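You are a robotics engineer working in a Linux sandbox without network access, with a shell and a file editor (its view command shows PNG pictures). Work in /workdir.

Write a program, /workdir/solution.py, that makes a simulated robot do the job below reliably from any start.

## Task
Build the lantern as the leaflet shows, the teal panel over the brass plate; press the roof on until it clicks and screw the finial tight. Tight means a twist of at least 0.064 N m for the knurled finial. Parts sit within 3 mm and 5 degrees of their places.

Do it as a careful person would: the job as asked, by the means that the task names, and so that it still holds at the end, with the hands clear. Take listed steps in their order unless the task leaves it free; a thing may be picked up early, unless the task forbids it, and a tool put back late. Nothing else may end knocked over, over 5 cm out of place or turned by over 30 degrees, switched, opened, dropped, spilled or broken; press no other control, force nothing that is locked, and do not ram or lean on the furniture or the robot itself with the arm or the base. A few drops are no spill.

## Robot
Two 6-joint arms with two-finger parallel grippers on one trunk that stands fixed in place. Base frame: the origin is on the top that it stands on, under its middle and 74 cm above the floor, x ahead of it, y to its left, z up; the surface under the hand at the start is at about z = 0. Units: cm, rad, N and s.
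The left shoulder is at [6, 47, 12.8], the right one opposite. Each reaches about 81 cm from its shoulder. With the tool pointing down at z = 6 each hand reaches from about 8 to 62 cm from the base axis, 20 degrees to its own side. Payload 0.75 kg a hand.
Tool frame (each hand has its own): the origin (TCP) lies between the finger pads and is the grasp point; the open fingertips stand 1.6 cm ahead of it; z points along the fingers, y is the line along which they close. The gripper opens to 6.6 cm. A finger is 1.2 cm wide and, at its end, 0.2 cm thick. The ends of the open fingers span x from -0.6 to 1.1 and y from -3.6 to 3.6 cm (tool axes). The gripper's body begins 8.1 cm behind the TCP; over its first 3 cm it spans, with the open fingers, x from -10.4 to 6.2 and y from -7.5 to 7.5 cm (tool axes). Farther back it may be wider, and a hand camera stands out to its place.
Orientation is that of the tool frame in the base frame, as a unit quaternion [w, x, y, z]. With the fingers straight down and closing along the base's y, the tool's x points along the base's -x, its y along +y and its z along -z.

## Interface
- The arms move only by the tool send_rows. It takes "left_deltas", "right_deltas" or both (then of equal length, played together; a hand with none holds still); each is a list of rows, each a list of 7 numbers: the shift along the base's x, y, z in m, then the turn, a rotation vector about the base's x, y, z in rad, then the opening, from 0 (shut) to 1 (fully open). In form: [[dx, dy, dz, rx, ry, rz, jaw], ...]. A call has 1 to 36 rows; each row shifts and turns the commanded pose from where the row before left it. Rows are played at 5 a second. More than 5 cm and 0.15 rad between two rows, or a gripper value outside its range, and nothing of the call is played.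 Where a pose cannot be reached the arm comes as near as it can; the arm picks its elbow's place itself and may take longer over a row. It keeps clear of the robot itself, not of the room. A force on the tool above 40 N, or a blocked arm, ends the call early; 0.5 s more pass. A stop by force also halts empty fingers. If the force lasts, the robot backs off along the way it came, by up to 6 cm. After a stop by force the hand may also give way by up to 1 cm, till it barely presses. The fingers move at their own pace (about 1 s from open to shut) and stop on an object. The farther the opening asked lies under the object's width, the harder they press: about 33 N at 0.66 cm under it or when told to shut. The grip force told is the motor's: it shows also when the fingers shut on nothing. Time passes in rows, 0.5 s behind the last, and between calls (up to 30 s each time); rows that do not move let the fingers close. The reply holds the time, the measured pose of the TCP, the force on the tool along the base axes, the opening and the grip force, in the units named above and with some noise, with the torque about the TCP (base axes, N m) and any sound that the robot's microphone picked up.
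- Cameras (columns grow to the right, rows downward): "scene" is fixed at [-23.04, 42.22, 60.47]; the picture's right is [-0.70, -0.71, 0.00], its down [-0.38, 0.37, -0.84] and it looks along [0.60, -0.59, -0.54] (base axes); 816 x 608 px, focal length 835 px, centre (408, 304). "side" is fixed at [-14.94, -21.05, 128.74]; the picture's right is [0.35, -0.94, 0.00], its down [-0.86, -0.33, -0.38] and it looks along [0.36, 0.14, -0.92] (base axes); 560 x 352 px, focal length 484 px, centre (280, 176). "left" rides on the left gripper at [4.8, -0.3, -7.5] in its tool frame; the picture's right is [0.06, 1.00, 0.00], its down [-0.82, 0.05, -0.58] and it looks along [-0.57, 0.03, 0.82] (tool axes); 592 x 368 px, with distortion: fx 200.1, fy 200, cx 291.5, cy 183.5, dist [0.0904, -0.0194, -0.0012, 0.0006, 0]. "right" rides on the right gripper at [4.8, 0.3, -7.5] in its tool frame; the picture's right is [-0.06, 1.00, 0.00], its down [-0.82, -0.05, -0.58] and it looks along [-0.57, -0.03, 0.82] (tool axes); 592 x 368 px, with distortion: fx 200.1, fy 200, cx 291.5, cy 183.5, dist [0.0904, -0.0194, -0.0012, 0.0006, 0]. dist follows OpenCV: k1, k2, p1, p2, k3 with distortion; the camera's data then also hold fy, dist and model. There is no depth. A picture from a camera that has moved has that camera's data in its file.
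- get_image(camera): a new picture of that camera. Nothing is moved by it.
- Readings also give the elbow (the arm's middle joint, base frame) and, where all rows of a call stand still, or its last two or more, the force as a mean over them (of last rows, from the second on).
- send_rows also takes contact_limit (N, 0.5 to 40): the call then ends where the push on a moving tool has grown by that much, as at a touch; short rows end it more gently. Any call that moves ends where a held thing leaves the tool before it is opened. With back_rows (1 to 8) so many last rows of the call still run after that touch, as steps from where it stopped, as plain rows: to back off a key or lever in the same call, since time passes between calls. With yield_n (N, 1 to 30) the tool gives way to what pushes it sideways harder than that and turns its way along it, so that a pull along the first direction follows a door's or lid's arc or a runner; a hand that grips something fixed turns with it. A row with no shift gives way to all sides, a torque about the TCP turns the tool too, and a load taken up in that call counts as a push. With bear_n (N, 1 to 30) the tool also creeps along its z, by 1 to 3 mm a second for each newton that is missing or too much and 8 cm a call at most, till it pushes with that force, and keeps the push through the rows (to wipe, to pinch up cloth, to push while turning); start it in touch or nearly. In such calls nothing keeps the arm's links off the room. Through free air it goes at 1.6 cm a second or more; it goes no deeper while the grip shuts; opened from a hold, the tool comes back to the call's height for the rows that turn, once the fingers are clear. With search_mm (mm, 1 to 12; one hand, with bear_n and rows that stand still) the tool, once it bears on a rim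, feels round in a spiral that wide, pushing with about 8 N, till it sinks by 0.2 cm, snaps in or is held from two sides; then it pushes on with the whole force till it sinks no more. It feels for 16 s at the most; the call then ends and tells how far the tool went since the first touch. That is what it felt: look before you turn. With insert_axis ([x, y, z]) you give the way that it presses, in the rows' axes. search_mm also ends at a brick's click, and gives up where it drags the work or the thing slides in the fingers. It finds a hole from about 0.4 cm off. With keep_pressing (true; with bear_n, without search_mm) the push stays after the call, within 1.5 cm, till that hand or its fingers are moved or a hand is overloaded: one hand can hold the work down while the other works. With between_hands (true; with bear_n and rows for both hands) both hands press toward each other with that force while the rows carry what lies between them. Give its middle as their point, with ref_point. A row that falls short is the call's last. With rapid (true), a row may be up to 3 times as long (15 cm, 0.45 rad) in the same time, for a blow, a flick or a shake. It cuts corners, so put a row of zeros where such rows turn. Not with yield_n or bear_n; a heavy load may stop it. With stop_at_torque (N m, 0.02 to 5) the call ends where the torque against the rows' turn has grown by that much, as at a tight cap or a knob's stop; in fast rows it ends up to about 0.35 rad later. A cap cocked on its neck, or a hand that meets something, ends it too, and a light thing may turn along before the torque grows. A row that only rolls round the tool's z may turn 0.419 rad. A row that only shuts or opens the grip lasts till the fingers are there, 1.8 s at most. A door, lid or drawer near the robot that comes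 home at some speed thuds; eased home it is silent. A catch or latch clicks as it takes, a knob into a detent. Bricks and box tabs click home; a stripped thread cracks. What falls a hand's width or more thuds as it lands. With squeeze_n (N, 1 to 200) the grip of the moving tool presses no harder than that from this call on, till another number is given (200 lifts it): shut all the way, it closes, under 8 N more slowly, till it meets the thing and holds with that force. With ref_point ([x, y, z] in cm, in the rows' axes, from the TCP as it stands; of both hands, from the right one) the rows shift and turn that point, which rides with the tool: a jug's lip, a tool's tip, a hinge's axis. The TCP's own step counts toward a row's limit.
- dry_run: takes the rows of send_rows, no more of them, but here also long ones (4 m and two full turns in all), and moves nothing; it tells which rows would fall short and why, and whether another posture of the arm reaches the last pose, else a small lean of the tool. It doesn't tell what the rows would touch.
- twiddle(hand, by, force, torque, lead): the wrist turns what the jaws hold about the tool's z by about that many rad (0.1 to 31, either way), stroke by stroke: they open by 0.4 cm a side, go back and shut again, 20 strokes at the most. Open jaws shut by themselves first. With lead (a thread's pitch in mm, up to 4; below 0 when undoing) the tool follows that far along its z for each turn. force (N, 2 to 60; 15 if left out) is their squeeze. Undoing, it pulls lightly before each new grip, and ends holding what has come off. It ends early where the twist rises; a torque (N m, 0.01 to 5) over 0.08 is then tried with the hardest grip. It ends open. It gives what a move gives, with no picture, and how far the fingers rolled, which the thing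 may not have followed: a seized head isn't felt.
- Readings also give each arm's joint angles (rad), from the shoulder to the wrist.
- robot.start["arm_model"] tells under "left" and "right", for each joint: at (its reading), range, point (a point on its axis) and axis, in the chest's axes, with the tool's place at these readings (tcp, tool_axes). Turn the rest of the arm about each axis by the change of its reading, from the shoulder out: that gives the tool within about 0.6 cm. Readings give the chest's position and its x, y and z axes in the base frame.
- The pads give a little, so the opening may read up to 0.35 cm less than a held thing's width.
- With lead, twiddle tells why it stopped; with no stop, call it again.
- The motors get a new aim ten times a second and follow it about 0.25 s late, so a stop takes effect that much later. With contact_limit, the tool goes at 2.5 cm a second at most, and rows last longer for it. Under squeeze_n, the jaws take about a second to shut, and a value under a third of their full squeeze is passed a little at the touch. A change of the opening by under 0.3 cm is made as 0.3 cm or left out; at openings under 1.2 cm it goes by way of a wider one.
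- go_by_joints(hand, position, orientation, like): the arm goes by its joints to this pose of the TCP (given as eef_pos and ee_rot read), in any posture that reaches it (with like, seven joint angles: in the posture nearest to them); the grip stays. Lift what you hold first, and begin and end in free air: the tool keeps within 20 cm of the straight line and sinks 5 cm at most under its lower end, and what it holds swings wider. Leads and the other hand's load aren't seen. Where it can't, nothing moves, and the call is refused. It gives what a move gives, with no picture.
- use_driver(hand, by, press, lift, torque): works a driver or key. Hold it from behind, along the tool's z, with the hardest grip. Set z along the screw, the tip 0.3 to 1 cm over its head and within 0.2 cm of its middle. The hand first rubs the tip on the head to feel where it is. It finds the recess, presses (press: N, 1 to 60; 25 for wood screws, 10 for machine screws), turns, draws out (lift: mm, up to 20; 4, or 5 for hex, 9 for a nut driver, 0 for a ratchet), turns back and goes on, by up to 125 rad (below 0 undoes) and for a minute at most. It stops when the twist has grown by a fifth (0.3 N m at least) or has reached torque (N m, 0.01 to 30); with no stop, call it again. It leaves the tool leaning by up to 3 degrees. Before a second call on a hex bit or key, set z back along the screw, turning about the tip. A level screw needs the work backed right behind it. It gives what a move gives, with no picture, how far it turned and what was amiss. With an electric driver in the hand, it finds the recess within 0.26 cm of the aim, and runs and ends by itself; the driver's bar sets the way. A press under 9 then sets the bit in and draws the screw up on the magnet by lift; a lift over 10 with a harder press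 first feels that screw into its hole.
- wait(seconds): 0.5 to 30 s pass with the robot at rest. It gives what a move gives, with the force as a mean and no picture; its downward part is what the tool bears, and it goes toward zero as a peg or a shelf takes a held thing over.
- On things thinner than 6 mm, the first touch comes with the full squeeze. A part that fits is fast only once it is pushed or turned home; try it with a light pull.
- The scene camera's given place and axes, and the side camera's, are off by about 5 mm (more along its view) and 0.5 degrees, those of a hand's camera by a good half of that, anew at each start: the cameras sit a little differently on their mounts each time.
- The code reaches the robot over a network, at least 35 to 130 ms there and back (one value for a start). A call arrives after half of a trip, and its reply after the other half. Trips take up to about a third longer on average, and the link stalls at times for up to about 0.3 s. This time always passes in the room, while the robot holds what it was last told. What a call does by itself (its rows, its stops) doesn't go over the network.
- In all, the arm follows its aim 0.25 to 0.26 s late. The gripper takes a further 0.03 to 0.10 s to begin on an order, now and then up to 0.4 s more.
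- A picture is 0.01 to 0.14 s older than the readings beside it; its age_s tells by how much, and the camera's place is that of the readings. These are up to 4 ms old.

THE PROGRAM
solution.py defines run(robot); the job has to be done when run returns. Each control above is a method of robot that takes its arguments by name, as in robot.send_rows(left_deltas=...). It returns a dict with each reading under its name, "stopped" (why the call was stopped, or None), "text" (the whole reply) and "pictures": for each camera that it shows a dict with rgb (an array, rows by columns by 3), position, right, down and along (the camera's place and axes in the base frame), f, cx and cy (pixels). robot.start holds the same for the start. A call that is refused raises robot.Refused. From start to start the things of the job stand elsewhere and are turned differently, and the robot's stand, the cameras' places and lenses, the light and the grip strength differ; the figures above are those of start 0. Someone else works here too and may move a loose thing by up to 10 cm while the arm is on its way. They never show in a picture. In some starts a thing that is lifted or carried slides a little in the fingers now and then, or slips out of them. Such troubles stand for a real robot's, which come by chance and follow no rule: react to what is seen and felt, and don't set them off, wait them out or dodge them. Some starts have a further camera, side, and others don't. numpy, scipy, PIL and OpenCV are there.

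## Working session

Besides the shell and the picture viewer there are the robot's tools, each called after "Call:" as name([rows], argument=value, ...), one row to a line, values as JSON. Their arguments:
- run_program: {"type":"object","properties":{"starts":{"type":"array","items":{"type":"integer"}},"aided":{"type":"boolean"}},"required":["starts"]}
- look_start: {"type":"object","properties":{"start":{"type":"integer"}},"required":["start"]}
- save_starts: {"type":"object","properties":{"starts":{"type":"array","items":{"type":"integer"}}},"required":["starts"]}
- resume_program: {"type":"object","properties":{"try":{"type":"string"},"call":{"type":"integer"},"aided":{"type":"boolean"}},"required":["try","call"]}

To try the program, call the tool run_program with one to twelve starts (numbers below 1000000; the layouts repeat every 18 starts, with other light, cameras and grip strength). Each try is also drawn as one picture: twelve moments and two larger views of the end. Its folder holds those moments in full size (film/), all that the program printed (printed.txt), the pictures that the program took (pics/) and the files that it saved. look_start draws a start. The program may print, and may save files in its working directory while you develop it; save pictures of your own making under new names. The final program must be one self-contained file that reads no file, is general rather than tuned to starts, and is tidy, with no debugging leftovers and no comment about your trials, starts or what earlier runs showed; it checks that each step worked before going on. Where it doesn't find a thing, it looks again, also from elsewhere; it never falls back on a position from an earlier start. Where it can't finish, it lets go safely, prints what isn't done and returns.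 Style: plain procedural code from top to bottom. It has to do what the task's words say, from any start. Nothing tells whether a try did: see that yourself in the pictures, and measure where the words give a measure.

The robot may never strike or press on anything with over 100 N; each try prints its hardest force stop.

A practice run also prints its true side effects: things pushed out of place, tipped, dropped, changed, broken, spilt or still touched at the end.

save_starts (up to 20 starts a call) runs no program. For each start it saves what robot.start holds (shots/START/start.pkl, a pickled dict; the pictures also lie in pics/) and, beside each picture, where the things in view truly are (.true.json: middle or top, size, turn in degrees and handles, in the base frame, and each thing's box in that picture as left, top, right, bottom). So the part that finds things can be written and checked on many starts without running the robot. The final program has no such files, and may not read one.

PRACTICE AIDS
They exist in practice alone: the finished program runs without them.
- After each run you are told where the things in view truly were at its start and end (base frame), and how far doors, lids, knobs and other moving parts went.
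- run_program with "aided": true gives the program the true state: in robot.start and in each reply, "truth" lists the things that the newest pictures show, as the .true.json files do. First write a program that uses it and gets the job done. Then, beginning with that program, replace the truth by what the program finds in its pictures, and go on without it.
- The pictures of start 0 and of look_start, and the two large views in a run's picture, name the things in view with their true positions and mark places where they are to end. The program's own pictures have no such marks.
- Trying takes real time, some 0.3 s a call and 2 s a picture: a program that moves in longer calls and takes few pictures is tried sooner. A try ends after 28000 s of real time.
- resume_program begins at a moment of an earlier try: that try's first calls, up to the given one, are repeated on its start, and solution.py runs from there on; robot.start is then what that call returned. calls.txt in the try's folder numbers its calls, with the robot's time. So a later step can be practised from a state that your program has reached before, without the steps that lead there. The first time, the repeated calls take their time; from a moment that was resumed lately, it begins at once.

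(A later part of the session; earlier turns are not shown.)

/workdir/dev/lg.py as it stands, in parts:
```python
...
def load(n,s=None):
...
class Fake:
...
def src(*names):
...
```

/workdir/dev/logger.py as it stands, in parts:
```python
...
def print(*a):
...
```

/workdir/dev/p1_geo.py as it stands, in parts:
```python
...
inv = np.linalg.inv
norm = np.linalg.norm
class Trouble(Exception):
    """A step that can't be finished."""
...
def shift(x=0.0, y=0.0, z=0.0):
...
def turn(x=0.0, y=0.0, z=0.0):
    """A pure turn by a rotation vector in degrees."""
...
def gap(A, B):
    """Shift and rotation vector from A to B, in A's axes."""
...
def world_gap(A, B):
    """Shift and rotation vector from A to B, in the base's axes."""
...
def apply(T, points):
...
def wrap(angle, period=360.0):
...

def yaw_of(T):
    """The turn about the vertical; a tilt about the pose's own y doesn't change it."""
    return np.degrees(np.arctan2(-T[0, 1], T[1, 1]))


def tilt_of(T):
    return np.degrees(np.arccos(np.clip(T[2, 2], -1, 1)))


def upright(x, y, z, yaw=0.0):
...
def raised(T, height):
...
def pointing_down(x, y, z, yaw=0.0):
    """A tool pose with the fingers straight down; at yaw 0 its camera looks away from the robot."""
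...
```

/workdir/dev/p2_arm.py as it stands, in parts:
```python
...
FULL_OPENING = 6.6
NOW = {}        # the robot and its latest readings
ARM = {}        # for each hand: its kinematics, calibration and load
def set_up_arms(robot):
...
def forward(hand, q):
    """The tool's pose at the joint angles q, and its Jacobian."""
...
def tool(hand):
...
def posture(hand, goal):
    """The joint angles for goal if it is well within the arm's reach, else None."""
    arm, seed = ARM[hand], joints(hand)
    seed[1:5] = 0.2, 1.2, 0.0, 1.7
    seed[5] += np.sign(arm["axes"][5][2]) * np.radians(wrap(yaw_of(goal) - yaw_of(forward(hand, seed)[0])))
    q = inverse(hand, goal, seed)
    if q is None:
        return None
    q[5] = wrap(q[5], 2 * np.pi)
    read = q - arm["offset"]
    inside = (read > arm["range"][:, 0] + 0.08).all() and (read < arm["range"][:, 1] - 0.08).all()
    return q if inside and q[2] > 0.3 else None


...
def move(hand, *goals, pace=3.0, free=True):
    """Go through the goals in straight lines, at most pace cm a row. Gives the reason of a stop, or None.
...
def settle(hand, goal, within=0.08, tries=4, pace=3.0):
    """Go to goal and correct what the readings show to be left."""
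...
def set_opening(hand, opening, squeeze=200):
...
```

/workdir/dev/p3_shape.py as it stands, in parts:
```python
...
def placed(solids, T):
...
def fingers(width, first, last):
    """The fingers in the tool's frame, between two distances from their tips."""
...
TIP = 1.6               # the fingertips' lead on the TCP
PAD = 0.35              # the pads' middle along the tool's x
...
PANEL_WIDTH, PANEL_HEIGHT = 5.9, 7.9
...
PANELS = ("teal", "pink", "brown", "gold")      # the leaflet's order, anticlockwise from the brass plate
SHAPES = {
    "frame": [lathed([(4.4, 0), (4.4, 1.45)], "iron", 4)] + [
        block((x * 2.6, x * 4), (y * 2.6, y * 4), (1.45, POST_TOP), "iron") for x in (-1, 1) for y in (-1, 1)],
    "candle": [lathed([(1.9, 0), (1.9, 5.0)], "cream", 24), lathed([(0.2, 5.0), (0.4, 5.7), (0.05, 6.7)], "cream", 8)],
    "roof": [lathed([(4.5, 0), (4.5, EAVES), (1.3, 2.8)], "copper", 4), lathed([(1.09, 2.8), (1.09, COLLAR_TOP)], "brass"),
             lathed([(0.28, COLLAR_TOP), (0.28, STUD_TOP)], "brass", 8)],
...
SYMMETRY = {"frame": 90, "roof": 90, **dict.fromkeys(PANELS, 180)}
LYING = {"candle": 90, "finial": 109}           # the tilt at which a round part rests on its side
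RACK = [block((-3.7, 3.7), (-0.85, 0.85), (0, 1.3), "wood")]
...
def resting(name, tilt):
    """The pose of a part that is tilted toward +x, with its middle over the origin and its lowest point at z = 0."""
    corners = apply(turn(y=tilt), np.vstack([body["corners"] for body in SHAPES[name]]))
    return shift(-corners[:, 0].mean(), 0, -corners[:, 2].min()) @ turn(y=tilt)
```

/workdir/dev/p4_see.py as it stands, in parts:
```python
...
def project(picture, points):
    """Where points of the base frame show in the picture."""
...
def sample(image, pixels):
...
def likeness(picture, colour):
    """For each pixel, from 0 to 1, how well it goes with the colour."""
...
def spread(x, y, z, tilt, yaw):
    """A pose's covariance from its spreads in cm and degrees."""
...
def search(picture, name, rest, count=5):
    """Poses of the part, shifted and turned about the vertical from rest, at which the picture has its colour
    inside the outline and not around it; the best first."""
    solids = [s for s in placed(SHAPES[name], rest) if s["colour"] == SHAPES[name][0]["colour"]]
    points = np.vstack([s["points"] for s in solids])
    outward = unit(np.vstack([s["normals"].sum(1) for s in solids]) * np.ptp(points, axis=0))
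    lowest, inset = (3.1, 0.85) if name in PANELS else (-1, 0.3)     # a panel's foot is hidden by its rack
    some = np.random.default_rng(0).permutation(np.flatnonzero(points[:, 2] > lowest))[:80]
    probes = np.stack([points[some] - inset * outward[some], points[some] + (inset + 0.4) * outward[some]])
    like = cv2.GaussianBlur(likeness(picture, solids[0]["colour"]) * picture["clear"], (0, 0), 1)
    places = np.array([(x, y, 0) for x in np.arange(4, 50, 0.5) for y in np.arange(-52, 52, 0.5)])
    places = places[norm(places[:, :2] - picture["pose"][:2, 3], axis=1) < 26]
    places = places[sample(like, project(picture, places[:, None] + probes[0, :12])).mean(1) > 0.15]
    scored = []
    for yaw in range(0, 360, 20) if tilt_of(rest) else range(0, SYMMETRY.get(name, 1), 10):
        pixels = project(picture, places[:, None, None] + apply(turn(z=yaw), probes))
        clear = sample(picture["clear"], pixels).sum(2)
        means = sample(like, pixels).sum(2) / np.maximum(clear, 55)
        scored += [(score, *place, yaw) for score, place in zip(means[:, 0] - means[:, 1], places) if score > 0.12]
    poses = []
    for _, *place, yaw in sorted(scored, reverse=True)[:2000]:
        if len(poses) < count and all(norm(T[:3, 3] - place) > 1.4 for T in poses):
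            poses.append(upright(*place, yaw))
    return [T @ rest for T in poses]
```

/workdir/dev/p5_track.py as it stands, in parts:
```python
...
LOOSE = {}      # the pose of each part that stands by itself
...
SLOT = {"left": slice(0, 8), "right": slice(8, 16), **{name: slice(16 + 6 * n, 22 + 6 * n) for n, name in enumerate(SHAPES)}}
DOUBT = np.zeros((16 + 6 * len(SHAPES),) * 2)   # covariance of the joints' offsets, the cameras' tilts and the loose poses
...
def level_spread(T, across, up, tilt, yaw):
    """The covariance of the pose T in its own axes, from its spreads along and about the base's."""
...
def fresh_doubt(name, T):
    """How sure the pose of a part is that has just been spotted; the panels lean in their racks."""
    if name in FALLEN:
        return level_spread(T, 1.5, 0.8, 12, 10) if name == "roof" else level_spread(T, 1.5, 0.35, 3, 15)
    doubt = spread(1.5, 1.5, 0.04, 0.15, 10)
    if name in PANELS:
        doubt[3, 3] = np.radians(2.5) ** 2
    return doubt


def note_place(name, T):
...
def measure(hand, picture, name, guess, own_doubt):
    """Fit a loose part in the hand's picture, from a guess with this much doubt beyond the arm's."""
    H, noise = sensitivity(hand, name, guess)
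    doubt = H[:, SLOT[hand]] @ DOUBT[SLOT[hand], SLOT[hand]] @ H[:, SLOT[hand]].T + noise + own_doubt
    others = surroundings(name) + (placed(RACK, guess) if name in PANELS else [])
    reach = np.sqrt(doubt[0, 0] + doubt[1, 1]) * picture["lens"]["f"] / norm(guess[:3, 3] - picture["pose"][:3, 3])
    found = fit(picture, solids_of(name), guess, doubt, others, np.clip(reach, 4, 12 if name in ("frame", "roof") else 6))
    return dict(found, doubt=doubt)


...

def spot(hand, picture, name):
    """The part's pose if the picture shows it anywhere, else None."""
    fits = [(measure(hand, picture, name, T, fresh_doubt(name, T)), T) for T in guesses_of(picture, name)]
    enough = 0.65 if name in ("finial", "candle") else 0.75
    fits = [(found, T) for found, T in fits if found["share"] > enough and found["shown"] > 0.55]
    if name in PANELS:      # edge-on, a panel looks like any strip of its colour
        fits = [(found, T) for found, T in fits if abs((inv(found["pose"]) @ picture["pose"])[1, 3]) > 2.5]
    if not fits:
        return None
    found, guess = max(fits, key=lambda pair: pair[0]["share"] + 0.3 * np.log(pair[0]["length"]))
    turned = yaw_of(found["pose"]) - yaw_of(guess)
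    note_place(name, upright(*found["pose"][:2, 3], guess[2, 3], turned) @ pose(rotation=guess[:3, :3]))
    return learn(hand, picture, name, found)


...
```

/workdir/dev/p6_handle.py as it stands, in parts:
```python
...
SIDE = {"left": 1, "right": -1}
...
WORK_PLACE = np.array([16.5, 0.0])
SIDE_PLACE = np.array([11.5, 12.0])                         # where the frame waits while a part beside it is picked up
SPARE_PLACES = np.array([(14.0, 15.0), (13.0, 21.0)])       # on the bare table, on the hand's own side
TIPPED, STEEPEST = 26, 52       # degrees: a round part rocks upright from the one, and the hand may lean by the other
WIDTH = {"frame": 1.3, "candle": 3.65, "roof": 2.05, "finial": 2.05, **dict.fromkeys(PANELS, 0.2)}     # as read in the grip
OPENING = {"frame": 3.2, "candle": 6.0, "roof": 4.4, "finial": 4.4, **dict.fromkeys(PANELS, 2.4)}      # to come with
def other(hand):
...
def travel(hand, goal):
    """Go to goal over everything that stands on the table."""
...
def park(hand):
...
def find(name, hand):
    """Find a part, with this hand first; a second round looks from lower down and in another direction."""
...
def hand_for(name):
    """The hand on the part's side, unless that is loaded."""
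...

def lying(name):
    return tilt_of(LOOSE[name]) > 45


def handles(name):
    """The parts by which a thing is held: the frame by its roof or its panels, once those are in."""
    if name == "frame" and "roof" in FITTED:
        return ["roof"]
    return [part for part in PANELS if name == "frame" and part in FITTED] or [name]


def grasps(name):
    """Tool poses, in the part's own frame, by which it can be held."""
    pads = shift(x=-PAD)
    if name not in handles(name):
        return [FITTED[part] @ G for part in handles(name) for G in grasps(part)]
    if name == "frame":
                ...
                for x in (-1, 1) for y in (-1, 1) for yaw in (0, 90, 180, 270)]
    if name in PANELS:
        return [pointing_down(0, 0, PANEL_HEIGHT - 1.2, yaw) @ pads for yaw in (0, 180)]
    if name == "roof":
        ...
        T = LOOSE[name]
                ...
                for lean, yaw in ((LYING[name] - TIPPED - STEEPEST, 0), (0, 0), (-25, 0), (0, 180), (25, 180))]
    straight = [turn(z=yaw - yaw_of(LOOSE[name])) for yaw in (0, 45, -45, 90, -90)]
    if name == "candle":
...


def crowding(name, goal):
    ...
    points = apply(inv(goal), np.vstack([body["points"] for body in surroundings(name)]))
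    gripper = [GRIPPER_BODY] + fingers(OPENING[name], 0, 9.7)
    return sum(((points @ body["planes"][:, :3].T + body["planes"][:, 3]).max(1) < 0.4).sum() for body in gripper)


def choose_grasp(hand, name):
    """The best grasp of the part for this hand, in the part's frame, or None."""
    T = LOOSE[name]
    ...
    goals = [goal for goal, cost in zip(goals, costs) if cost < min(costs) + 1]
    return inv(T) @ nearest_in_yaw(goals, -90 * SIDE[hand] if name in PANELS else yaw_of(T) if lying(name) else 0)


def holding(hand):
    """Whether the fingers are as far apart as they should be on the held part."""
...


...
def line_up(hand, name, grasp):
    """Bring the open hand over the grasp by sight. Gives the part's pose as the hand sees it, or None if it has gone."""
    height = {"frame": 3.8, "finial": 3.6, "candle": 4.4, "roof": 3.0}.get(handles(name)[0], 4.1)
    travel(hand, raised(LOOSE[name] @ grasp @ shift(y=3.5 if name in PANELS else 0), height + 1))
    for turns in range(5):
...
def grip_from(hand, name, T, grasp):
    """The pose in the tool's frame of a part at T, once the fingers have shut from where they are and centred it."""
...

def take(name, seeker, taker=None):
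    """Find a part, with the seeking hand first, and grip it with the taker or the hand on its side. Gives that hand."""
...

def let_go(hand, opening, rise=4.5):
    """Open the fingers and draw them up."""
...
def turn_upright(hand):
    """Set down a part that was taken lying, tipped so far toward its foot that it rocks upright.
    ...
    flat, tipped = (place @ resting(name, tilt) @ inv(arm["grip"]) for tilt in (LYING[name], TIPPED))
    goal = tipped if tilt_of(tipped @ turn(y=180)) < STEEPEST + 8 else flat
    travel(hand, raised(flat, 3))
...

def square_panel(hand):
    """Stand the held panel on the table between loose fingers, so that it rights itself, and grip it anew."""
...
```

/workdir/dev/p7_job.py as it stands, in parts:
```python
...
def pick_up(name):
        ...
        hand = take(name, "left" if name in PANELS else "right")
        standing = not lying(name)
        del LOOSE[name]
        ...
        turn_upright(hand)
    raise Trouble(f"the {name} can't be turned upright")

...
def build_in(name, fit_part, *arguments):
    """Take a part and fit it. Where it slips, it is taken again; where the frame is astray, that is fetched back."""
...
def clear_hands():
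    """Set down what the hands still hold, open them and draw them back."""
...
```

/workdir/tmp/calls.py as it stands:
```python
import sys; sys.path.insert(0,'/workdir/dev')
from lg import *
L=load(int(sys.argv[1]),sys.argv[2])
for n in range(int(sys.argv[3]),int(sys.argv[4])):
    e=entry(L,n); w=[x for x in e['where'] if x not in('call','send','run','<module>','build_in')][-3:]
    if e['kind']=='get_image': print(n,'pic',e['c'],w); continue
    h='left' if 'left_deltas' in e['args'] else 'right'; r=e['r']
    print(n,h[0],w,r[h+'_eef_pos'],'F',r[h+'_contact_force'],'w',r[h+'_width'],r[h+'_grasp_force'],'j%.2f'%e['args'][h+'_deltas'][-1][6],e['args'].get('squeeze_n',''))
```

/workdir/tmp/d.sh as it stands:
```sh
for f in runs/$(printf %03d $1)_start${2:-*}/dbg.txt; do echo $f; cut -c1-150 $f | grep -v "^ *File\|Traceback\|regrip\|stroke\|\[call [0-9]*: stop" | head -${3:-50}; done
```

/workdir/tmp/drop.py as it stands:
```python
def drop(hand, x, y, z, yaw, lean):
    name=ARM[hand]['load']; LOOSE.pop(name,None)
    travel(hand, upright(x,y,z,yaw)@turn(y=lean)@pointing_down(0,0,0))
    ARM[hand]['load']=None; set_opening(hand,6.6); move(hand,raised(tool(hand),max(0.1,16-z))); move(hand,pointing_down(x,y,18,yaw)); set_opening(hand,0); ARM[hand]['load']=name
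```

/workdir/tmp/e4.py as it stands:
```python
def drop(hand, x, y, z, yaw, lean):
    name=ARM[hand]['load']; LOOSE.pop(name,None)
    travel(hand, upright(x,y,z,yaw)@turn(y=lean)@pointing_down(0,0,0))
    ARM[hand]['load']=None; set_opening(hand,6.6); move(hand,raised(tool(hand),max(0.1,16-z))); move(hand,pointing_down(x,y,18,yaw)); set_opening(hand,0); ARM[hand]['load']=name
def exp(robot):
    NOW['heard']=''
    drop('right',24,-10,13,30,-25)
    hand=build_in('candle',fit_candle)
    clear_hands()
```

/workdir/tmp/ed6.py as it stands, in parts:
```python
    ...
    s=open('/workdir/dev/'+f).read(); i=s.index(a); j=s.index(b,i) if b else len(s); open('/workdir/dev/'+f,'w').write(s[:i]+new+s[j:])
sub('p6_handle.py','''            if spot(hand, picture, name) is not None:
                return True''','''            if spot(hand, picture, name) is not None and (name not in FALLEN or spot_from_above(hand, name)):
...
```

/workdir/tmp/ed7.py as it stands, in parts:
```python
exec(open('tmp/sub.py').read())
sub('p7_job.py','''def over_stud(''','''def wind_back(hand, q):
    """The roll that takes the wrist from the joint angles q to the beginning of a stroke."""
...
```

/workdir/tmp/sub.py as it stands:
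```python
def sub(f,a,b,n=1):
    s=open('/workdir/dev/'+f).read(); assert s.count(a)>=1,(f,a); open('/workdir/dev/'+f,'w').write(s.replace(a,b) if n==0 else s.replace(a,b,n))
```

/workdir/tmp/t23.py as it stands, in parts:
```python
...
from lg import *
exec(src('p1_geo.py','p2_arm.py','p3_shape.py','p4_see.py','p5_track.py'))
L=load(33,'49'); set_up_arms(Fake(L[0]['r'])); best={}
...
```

View /workdir/tmp/a.png

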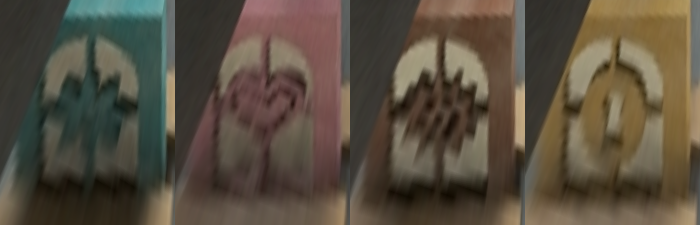

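```bash
cd /workdir && cp -r dev dev_bak_1200 && cat > tmp/ed8.py <<'EOF'
exec(open('tmp/sub.py').read())
def between(f,a,b,new):
    s=open('/workdir/dev/'+f).read(); i=s.index(a); j=s.index(b,i) if b else len(s); open('/workdir/dev/'+f,'w').write(s[:i]+new+s[j:])
between('p1_geo.py','def yaw_of(','def tilt_of','''def lies(T):
    return abs(T[2, 2]) < 0.6


def yaw_of(T):
    """The turn about the vertical, which a tilt toward the pose's own x doesn't change; of one that lies, its z's."""
    return np.degrees(np.arctan2(T[1, 2], T[0, 2]) if lies(T) else np.arctan2(-T[0, 1], T[1, 1]))


''')
sub('p2_arm.py','''    seed[1:5] = 0.2, 1.2, 0.0, 1.7
    seed[5] += np.sign(arm["axes"][5][2]) * np.radians(wrap(yaw_of(goal) - yaw_of(forward(hand, seed)[0])))
''','''    if goal[2, 2] > -0.3:       # the fingers lie level and point away from the shoulder
        seed[1:] = 0.3, 1.9, 0.0, -0.63, 0.0
    else:
        seed[1:5] = 0.2, 1.2, 0.0, 1.7
        seed[5] += np.sign(arm["axes"][5][2]) * np.radians(wrap(yaw_of(goal) - yaw_of(forward(hand, seed)[0])))
''')
sub('p3_shape.py','''LYING = {"candle": 90, "finial": 109}           # the tilt at which a round part rests on its side''','''LYING = {"candle": 90, "finial": 109, **dict.fromkeys(PANELS, 90)}      # the tilt at which a part rests on its side''')
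between('p3_shape.py','    corners = apply(turn(y=tilt)',None,'''    T = turn(y=tilt) @ turn(z=90)
    corners = apply(T, np.vstack([body["corners"] for body in SHAPES[name]]))
    return shift(-corners[:, 0].mean(), 0, -corners[:, 2].min()) @ T


''')
sub('p4_see.py','(3.1, 0.85) if name in PANELS else (-1, 0.3) ','(3.1, 0.85) if name in PANELS and not lies(rest) else (-1, 0.3) ')
sub('p4_see.py','range(0, 360, 20) if tilt_of(rest) else','range(0, 360, 15) if lies(rest) else')
sub('p5_track.py','level_spread(T, 1.5, 0.8, 12, 10) if name == "roof" else level_spread(T, 1.5, 0.35, 3, 15)','level_spread(T, 1.5, 0.35, 3, 15) if name in ("candle", "finial") else level_spread(T, 1.5, 0.7, 10, 10)')
sub('p5_track.py','(placed(RACK, guess) if name in PANELS else [])','(placed(RACK, guess) if name in PANELS and not lies(guess) else [])')
sub('p5_track.py','''    turned = yaw_of(found["pose"]) - yaw_of(guess)
''','''    if name in PANELS and lies(guess) and upside_down(picture, name, found["pose"]):
        over = shift(z=PANEL_HEIGHT) @ turn(y=180)
        guess = guess @ over
        found = measure(hand, picture, name, guess, fresh_doubt(name, guess))
    turned = np.degrees(world_gap(guess, found["pose"])[5])
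''')
sub('p5_track.py','''def spot(''','''def upside_down(picture, name, T):
    """Whether the panel's window is arched at what T takes for its foot; there the window's corners have the panel's colour."""
    corners = [[(x, 0, z + dz) for x in (-1.65, -1.45, 1.45, 1.65) for dz in (-0.1, 0.1)] for z in (1.35, PANEL_HEIGHT - 1.35)]
    foot, top = sample(likeness(picture, name), project(picture, apply(T, corners))).mean(1)
    return foot > top


def spot(''')
between('p6_handle.py','def lying(','def handles','')
between('p6_handle.py','    if name in PANELS:\n        return [pointing_down(0, 0, PANEL_HEIGHT - 1.2','    straight =','''    if name in LYING and name in LOOSE and lies(LOOSE[name]):
        return grasps_across(name, LOOSE[name])
    if name in PANELS:
        return [pointing_down(0, 0, PANEL_HEIGHT - 1.2, yaw) @ pads for yaw in (0, 180)]
    if name == "roof":
        return [pointing_down(0, 0, 3.0 + TIP, yaw) @ pads for yaw in (0, 90, 180, 270)]
''')
sub('p6_handle.py','''def grasps(name):''','''def grasps_across(name, T):
    """Grasps of a part that lies at T: a panel by its edges, a round part best with the hand leaning toward its top."""
    along, beyond = {"candle": (2.5, 1.0), "finial": (0.62, 0.7)}.get(name, (3.2, 0.3))
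    leans = [(0, 0), (0, 180)]
    if name not in PANELS:
        leans = [(LYING[name] - TIPPED - STEEPEST, 0), (0, 0), (-25, 0), (0, 180), (25, 180)]
    middle = upright(*apply(T, (0, 0, along)), yaw_of(T))
    if name in PANELS:
        middle = T @ shift(z=along) @ turn(z=-90 * np.sign(-T[2, 1])) @ turn(y=-90)
    return [inv(T) @ middle @ turn(y=lean) @ pointing_down(0, 0, TIP - beyond, yaw) @ shift(x=-PAD) for lean, yaw in leans]


def grasps(name):''')
sub('p6_handle.py','''def holding(hand):''','''def jaws_for(name):
    """The opening with which to come to a part, the width that is read on it, and the squeeze that it takes."""
    if name in PANELS and lies(LOOSE[name]):
        return FULL_OPENING, PANEL_WIDTH - 0.05, 15
    return OPENING[handles(name)[0]], WIDTH[handles(name)[0]], 200


def holding(hand):''')
sub('p6_handle.py','fingers(OPENING[name], 0, 9.7)','fingers(jaws_for(name)[0], 0, 9.7)')
sub('p6_handle.py','-90 * SIDE[hand] if name in PANELS else yaw_of(T) if lying(name) else 0)','yaw_of(T) if lies(T) else -90 * SIDE[hand] if name in PANELS else 0)')
sub('p6_handle.py','shift(y=3.5 if name in PANELS else 0)','shift(y=3.5 if name in PANELS and not lies(LOOSE[name]) else 0)')
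between('p6_handle.py','def take(','def let_go','''def grip_part(hand, name):
    """Go to a part and shut the fingers on it; tells whether they hold it."""
    arm, grasp = ARM[hand], choose_grasp(hand, name)
    if grasp is None:
        raise Trouble(f"the {name} is out of reach")
    arm["opening"], arm["width"], squeeze = jaws_for(name)
    opening, seen = arm["opening"], line_up(hand, name, grasp)
    if seen is None:
        return False
    settle(hand, seen @ grasp, within=0.1, tries=2, pace=1.5)
    off = gap(tool(hand), seen @ grasp)
    if norm(off[:3]) < 0.5:
        grip = grip_from(hand, name, seen, grasp)
        set_opening(hand, 0, squeeze)
        print(name, 'off', off[:3].round(2), 'width', NOW["reading"][hand + "_width"])
        if holding(hand):
            arm.update(load=name, gripped=grip, grip=grip)
            return True
    let_go(hand, opening)
    return False


def take(name, seeker, taker=None):
    """Find a part, with the seeking hand first, and grip it with the taker or the hand on its side. Gives that hand."""
    for attempt in range(8):
        if name not in LOOSE or attempt % 2:
            find(name, seeker)
        hand = taker or hand_for(name)
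        park(other(hand))
        if grip_part(hand, name):
            return hand
    raise Trouble(f"the {name} can't be gripped")


''')
sub('p6_handle.py','''def square_panel(''','''def hand_over(hand):
    """Hold up a panel that was taken flat, and let the other hand take it by its top. Gives that hand."""
    arm, name, taker = ARM[hand], ARM[hand]["load"], other(hand)
    x, y = HANDING_PLACE * (1, SIDE[hand])
    level = upright(x, y, 19, np.degrees(np.arctan2(*((x, y) - arm["points"][0, :2])[::-1]))) @ turn(y=90)
    down = raised(level @ shift(z=-14) @ turn(y=90), -2)
    travel(hand, down)
    move(hand, level)
    settle(hand, level, within=0.3, tries=2)
    for _ in range(3):
        note_place(name, tool(hand) @ arm["grip"])
        DOUBT[SLOT[name], SLOT[name]] = spread(0.5, 0.5, 0.5, 2.5, 2.5)
        if grip_part(taker, name):
            del LOOSE[name]
            arm["load"] = None
            set_opening(hand, FULL_OPENING)
            move(hand, level @ shift(z=-6), pace=1.5)
            move(hand, down)
            park(hand)
            square_panel(taker)
            return taker
    raise Trouble(f"the {name} panel can't be handed over")


def square_panel(''')
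sub('p6_handle.py','''SIDE_PLACE = ''','''HANDING_PLACE = np.array([27.0, -6.0])                      # on the taking hand's side
SIDE_PLACE = ''')
sub('p6_handle.py','''    goal = tipped if tilt_of''','''    goal = tipped if name not in PANELS and tilt_of''')
between('p7_job.py','        standing = not lying(name)','    raise Trouble(f"the {name} can\'t be turned','''        place = LOOSE.pop(name)
        move(hand, raised(tool(hand), 2.5), pace=0.8)
        if not lies(place):
            return hand
        if name in PANELS and ARM[hand]["grip"][0, 2] < 0:      # its top points away from the hand's camera
            return hand_over(hand)
        turn_upright(hand)
''')
EOF
python tmp/ed8.py; cat > tmp/t24.py <<'EOF'
import sys; sys.path.insert(0,'/workdir/dev')
from lg import *
exec(src('p1_geo.py','p2_arm.py','p3_shape.py','p4_see.py','p5_track.py','p6_handle.py'))
L=load(33,'49'); set_up_arms(Fake(L[0]['r']))
for flip in (0,180):
    LOOSE['teal']=T=upright(30,10,0,30)@resting('teal',90)@turn(z=flip)
    for G in grasps('teal'): print((T@G)[:3].round(2).tolist(), inv(G)[0,2])
for hand in ARM:
    arm=ARM[hand]; x, y = HANDING_PLACE * (1, SIDE[hand])
    level = upright(x, y, 19, np.degrees(np.arctan2(*((x, y) - arm["points"][0, :2])[::-1]))) @ turn(y=90)
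    down = raised(level @ shift(z=-14) @ turn(y=90), -2)
    print(posture(hand,level),posture(hand,down),posture(hand,level@shift(z=-6)),down[:3,3],down[2,2],level[:3,0])
    P=level@inv(grasps('teal')[0]); print(P[:3].round(2), [posture(other(hand),raised(P@pointing_down(0,0,6.7,a),5)) for a in (0,180)])
EOF
python tmp/t24.py
```

```text
[[-0.87, 0.5, -0.0, 29.65], [-0.5, -0.87, 0.0, 9.8], [-0.0, 0.0, 1.0, -1.15]] -1.0
[[0.87, -0.5, -0.0, 29.05], [0.5, 0.87, 0.0, 9.45], [0.0, -0.0, 1.0, -1.15]] 1.0
[[-0.87, 0.5, -0.0, 29.65], [-0.5, -0.87, -0.0, 9.8], [-0.0, 0.0, 1.0, -1.15]] -1.0
[[0.87, -0.5, -0.0, 29.05], [0.5, 0.87, -0.0, 9.45], [0.0, -0.0, 1.0, -1.15]] 1.0
[ 1.19  0.32  2.    0.   -0.75 -0.  ] [ 1.19  0.25  1.43 -0.    1.46 -0.  ] [ 1.19  0.17  2.24  0.   -0.84 -0.  ] [21.84  7.02 17.  ] -1.0 [ 0. -0. -1.]
[[ 0.93 -0.37 -0.   27.48]
 [ 0.37  0.93  0.   -7.21]
 [-0.   -0.    1.   15.45]] [array([1.08, 0.37, 0.91, 0.  , 1.86, 0.7 ]), array([ 1.08,  0.37,  0.91, -0.  ,  1.86, -2.44])]
[ 1.19  0.32  2.    0.   -0.75 -0.  ] [ 1.19  0.25  1.43  0.    1.46 -0.  ] [ 1.19  0.17  2.24  0.   -0.84 -0.  ] [21.85 -7.02 17.  ] -1.0 [ 0.  0. -1.]
[[-0.93 -0.37 -0.   27.48]
 [ 0.37 -0.93 -0.    7.21]
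 [-0.   -0.    1.   15.45]] [array([ 1.08,  0.37,  0.91, -0.  ,  1.86, -2.44]), array([1.08, 0.37, 0.91, 0.  , 1.86, 0.7 ])]
```

```bash
cd /workdir && python - <<'EOF'
exec(open('tmp/sub.py').read())
sub('p6_handle.py','np.sign(-T[2, 1])','np.sign(T[2, 1])')
sub('p6_handle.py','(3.2, 0.3)','(2.5, 0.4)')
EOF
python tmp/t24.py | head -2; python tmp/calls.py 33 49 48 50 | cut -c1-100;  cat tmp/drop.py > tmp/e4.py; cat >> tmp/e4.py <<'EOF'
def exp(robot):
    NOW['heard']=''
    drop('left',23,17,17,-90,0)
    hand=build_in('teal',fit_panel,turn(z=SIDEYAW))
    clear_hands()
SIDEYAW=0
EOF
python dev/resume.py 33 49 49 tmp/e4.py
```

```text
[[-0.87, -0.5, 0.0, 29.05], [-0.5, 0.87, 0.0, 9.45], [-0.0, -0.0, -1.0, 1.35]] -1.0
[[0.87, 0.5, -0.0, 28.44], [0.5, -0.87, -0.0, 9.1], [-0.0, 0.0, -1.0, 1.35]] 1.0
48 l ['take', 'set_opening'] [36.55, 26.06, 7.74] F [-0.8, -1.4, -0.2] w 0.17 33.1 j0.00 200
49 l ['move'] [36.45, 26.02, 10.21] F [-0.1, 0.3, -2.4] w 0.17 32.9 j0.00 
```

Call:
resume_program(try="033_start49", call=49)

```text
start 49: the program ran to its end; ended at 260 s after 113 calls; force stops 8, the hardest at 57 N; side effects: none; picture: runs/045_start49/film.png
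truly, at the start (base frame, cm): lantern frame middle [27.1, 4.7, 4.8], turned 167.0 degrees; teal lantern panel middle [36.6, 26.3, 4.5], turned -82.0 degrees; pink lantern panel middle [26.4, 24.9, 4.5], turned -82.0 degrees; brown lantern panel middle [41.2, 27.0, 4.5], turned -82.0 degrees; gold lantern panel middle [31.3, 25.6, 4.5], turned -82.0 degrees; battery candle middle [27.9, -14.6, 3.9], turned -87.0 degrees; lantern roof middle [38.2, -21.1, 3.2], turned -87.0 degrees; knurled finial middle [27.8, -23.6, 2.1], turned -87.0 degrees; lantern tray middle [33.7, -20.3, 0.6], turned -87.0 degrees; panel tray middle [33.9, 26.0, 0.9], turned -82.0 degrees; fretwork lantern leaflet middle [60.9, 3.5, 13.3], turned -88.0 degrees; pink t-shirt middle [31.5, 60.7, 2.2], its own corners (two of the hem, then the upper outer ends) [[33.8, 55.6, 0.3], [30.9, 61.1, 0.2], [37.7, 63.9, 0.1], [20.0, 56.3, 0.2]], the middle of its top edge [28.0, 65.2, 0.2], 22% lying open
truly, at the end (base frame, cm): lantern frame middle [11.9, -12.1, 4.8], turned 135.0 degrees; teal lantern panel middle [27.9, 17.2, 0.7], turned -85.0 degrees; pink lantern panel middle [26.5, 24.8, 4.5], turned -82.0 degrees; brown lantern panel middle [41.2, 26.9, 4.5], turned -82.0 degrees; gold lantern panel middle [31.3, 25.6, 4.5], turned -82.0 degrees; battery candle middle [11.8, -12.1, 5.0], turned -35.0 degrees; lantern roof middle [38.2, -21.1, 3.2], turned -87.0 degrees; knurled finial middle [27.8, -23.6, 2.1], turned -87.0 degrees; panel tray middle [33.9, 25.9, 0.9], turned -82.0 degrees; lantern tray middle [33.7, -20.3, 0.6], turned -87.0 degrees; fretwork lantern leaflet middle [60.9, 3.5, 13.3], turned -88.0 degrees; pink t-shirt middle [31.5, 60.7, 2.2], its own corners (two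 of the hem, then the upper outer ends) [[33.8, 55.6, 0.3], [30.9, 61.1, 0.2], [37.7, 63.9, 0.1], [20.0, 56.3, 0.2]], the middle of its top edge [28.0, 65.2, 0.2], 22% lying open
Trouble("the teal can't be gripped")
real 129 s, cpu 19 s
```

```bash
cd /workdir && sh tmp/d.sh 45 | grep -v "^    "
```

```text
runs/045_start49/dbg.txt
  2    [call 2: heard: thud]
 11   fallen [23.77 17.03  0.59] 89.507479100036 3.9605382369728668 72
 19 frame off [0.14 0.03 0.16] width 1.37
 26 frame at [ 11.45 -11.88  -0.02] 44.9
 37    [call 37 send_rows stopped: stopped in row 3 (left hand): the force on the tool passed its limit at 53 N (the readings are from after the stop)
 49    [call 49 send_rows stopped: stopped in row 4 (left hand): the force on the tool passed its limit at 41 N (the readings are from after the stop)
 59    [call 59 send_rows stopped: stopped in row 4 (left hand): the force on the tool passed its limit at 54 N (the readings are from after the stop)
 71    [call 71 send_rows stopped: stopped in row 3 (left hand): the force on the tool passed its limit at 52 N (the readings are from after the stop)
 79    [call 79 send_rows stopped: stopped in row 4 (left hand): the force on the tool passed its limit at 45 N (the readings are from after the stop)
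 91    [call 91 send_rows stopped: stopped in row 4 (left hand): the force on the tool passed its limit at 47 N (the readings are from after the stop)
 99    [call 99 send_rows stopped: stopped in row 4 (left hand): the force on the tool passed its limit at 57 N (the readings are from after the stop)
111    [call 111 send_rows stopped: stopped in row 4 (left hand): the force on the tool passed its limit at 48 N (the readings are from after the stop
<run_path>.Trouble: the teal can't be gripped
```

```bash
cd /workdir && wc -l dev/*.py && ls runs | tail -20
```

```text
   39 dev/base.py
   26 dev/dbg.py
   19 dev/e2.py
   25 dev/e3.py
   21 dev/e4.py
   38 dev/e5.py
   28 dev/e6.py
   31 dev/e7.py
   28 dev/kin0.py
   31 dev/lg.py
   49 dev/logger.py
   94 dev/p1_geo.py
  164 dev/p2_arm.py
   81 dev/p3_shape.py
  186 dev/p4_see.py
  214 dev/p5_track.py
  306 dev/p6_handle.py
  388 dev/p7_job.py
   19 dev/resume.py
   47 dev/vis0.py
 1834 total
033_start52
033_start53
033_start61
033_start62
033_start72
033_start73
033_start74
033_start75
034_start74
035_start74
036_start48
037_start48
038_start48
039_start48
040_start48
041_start48
042_start48
043_start49
044_start49
045_start49
```

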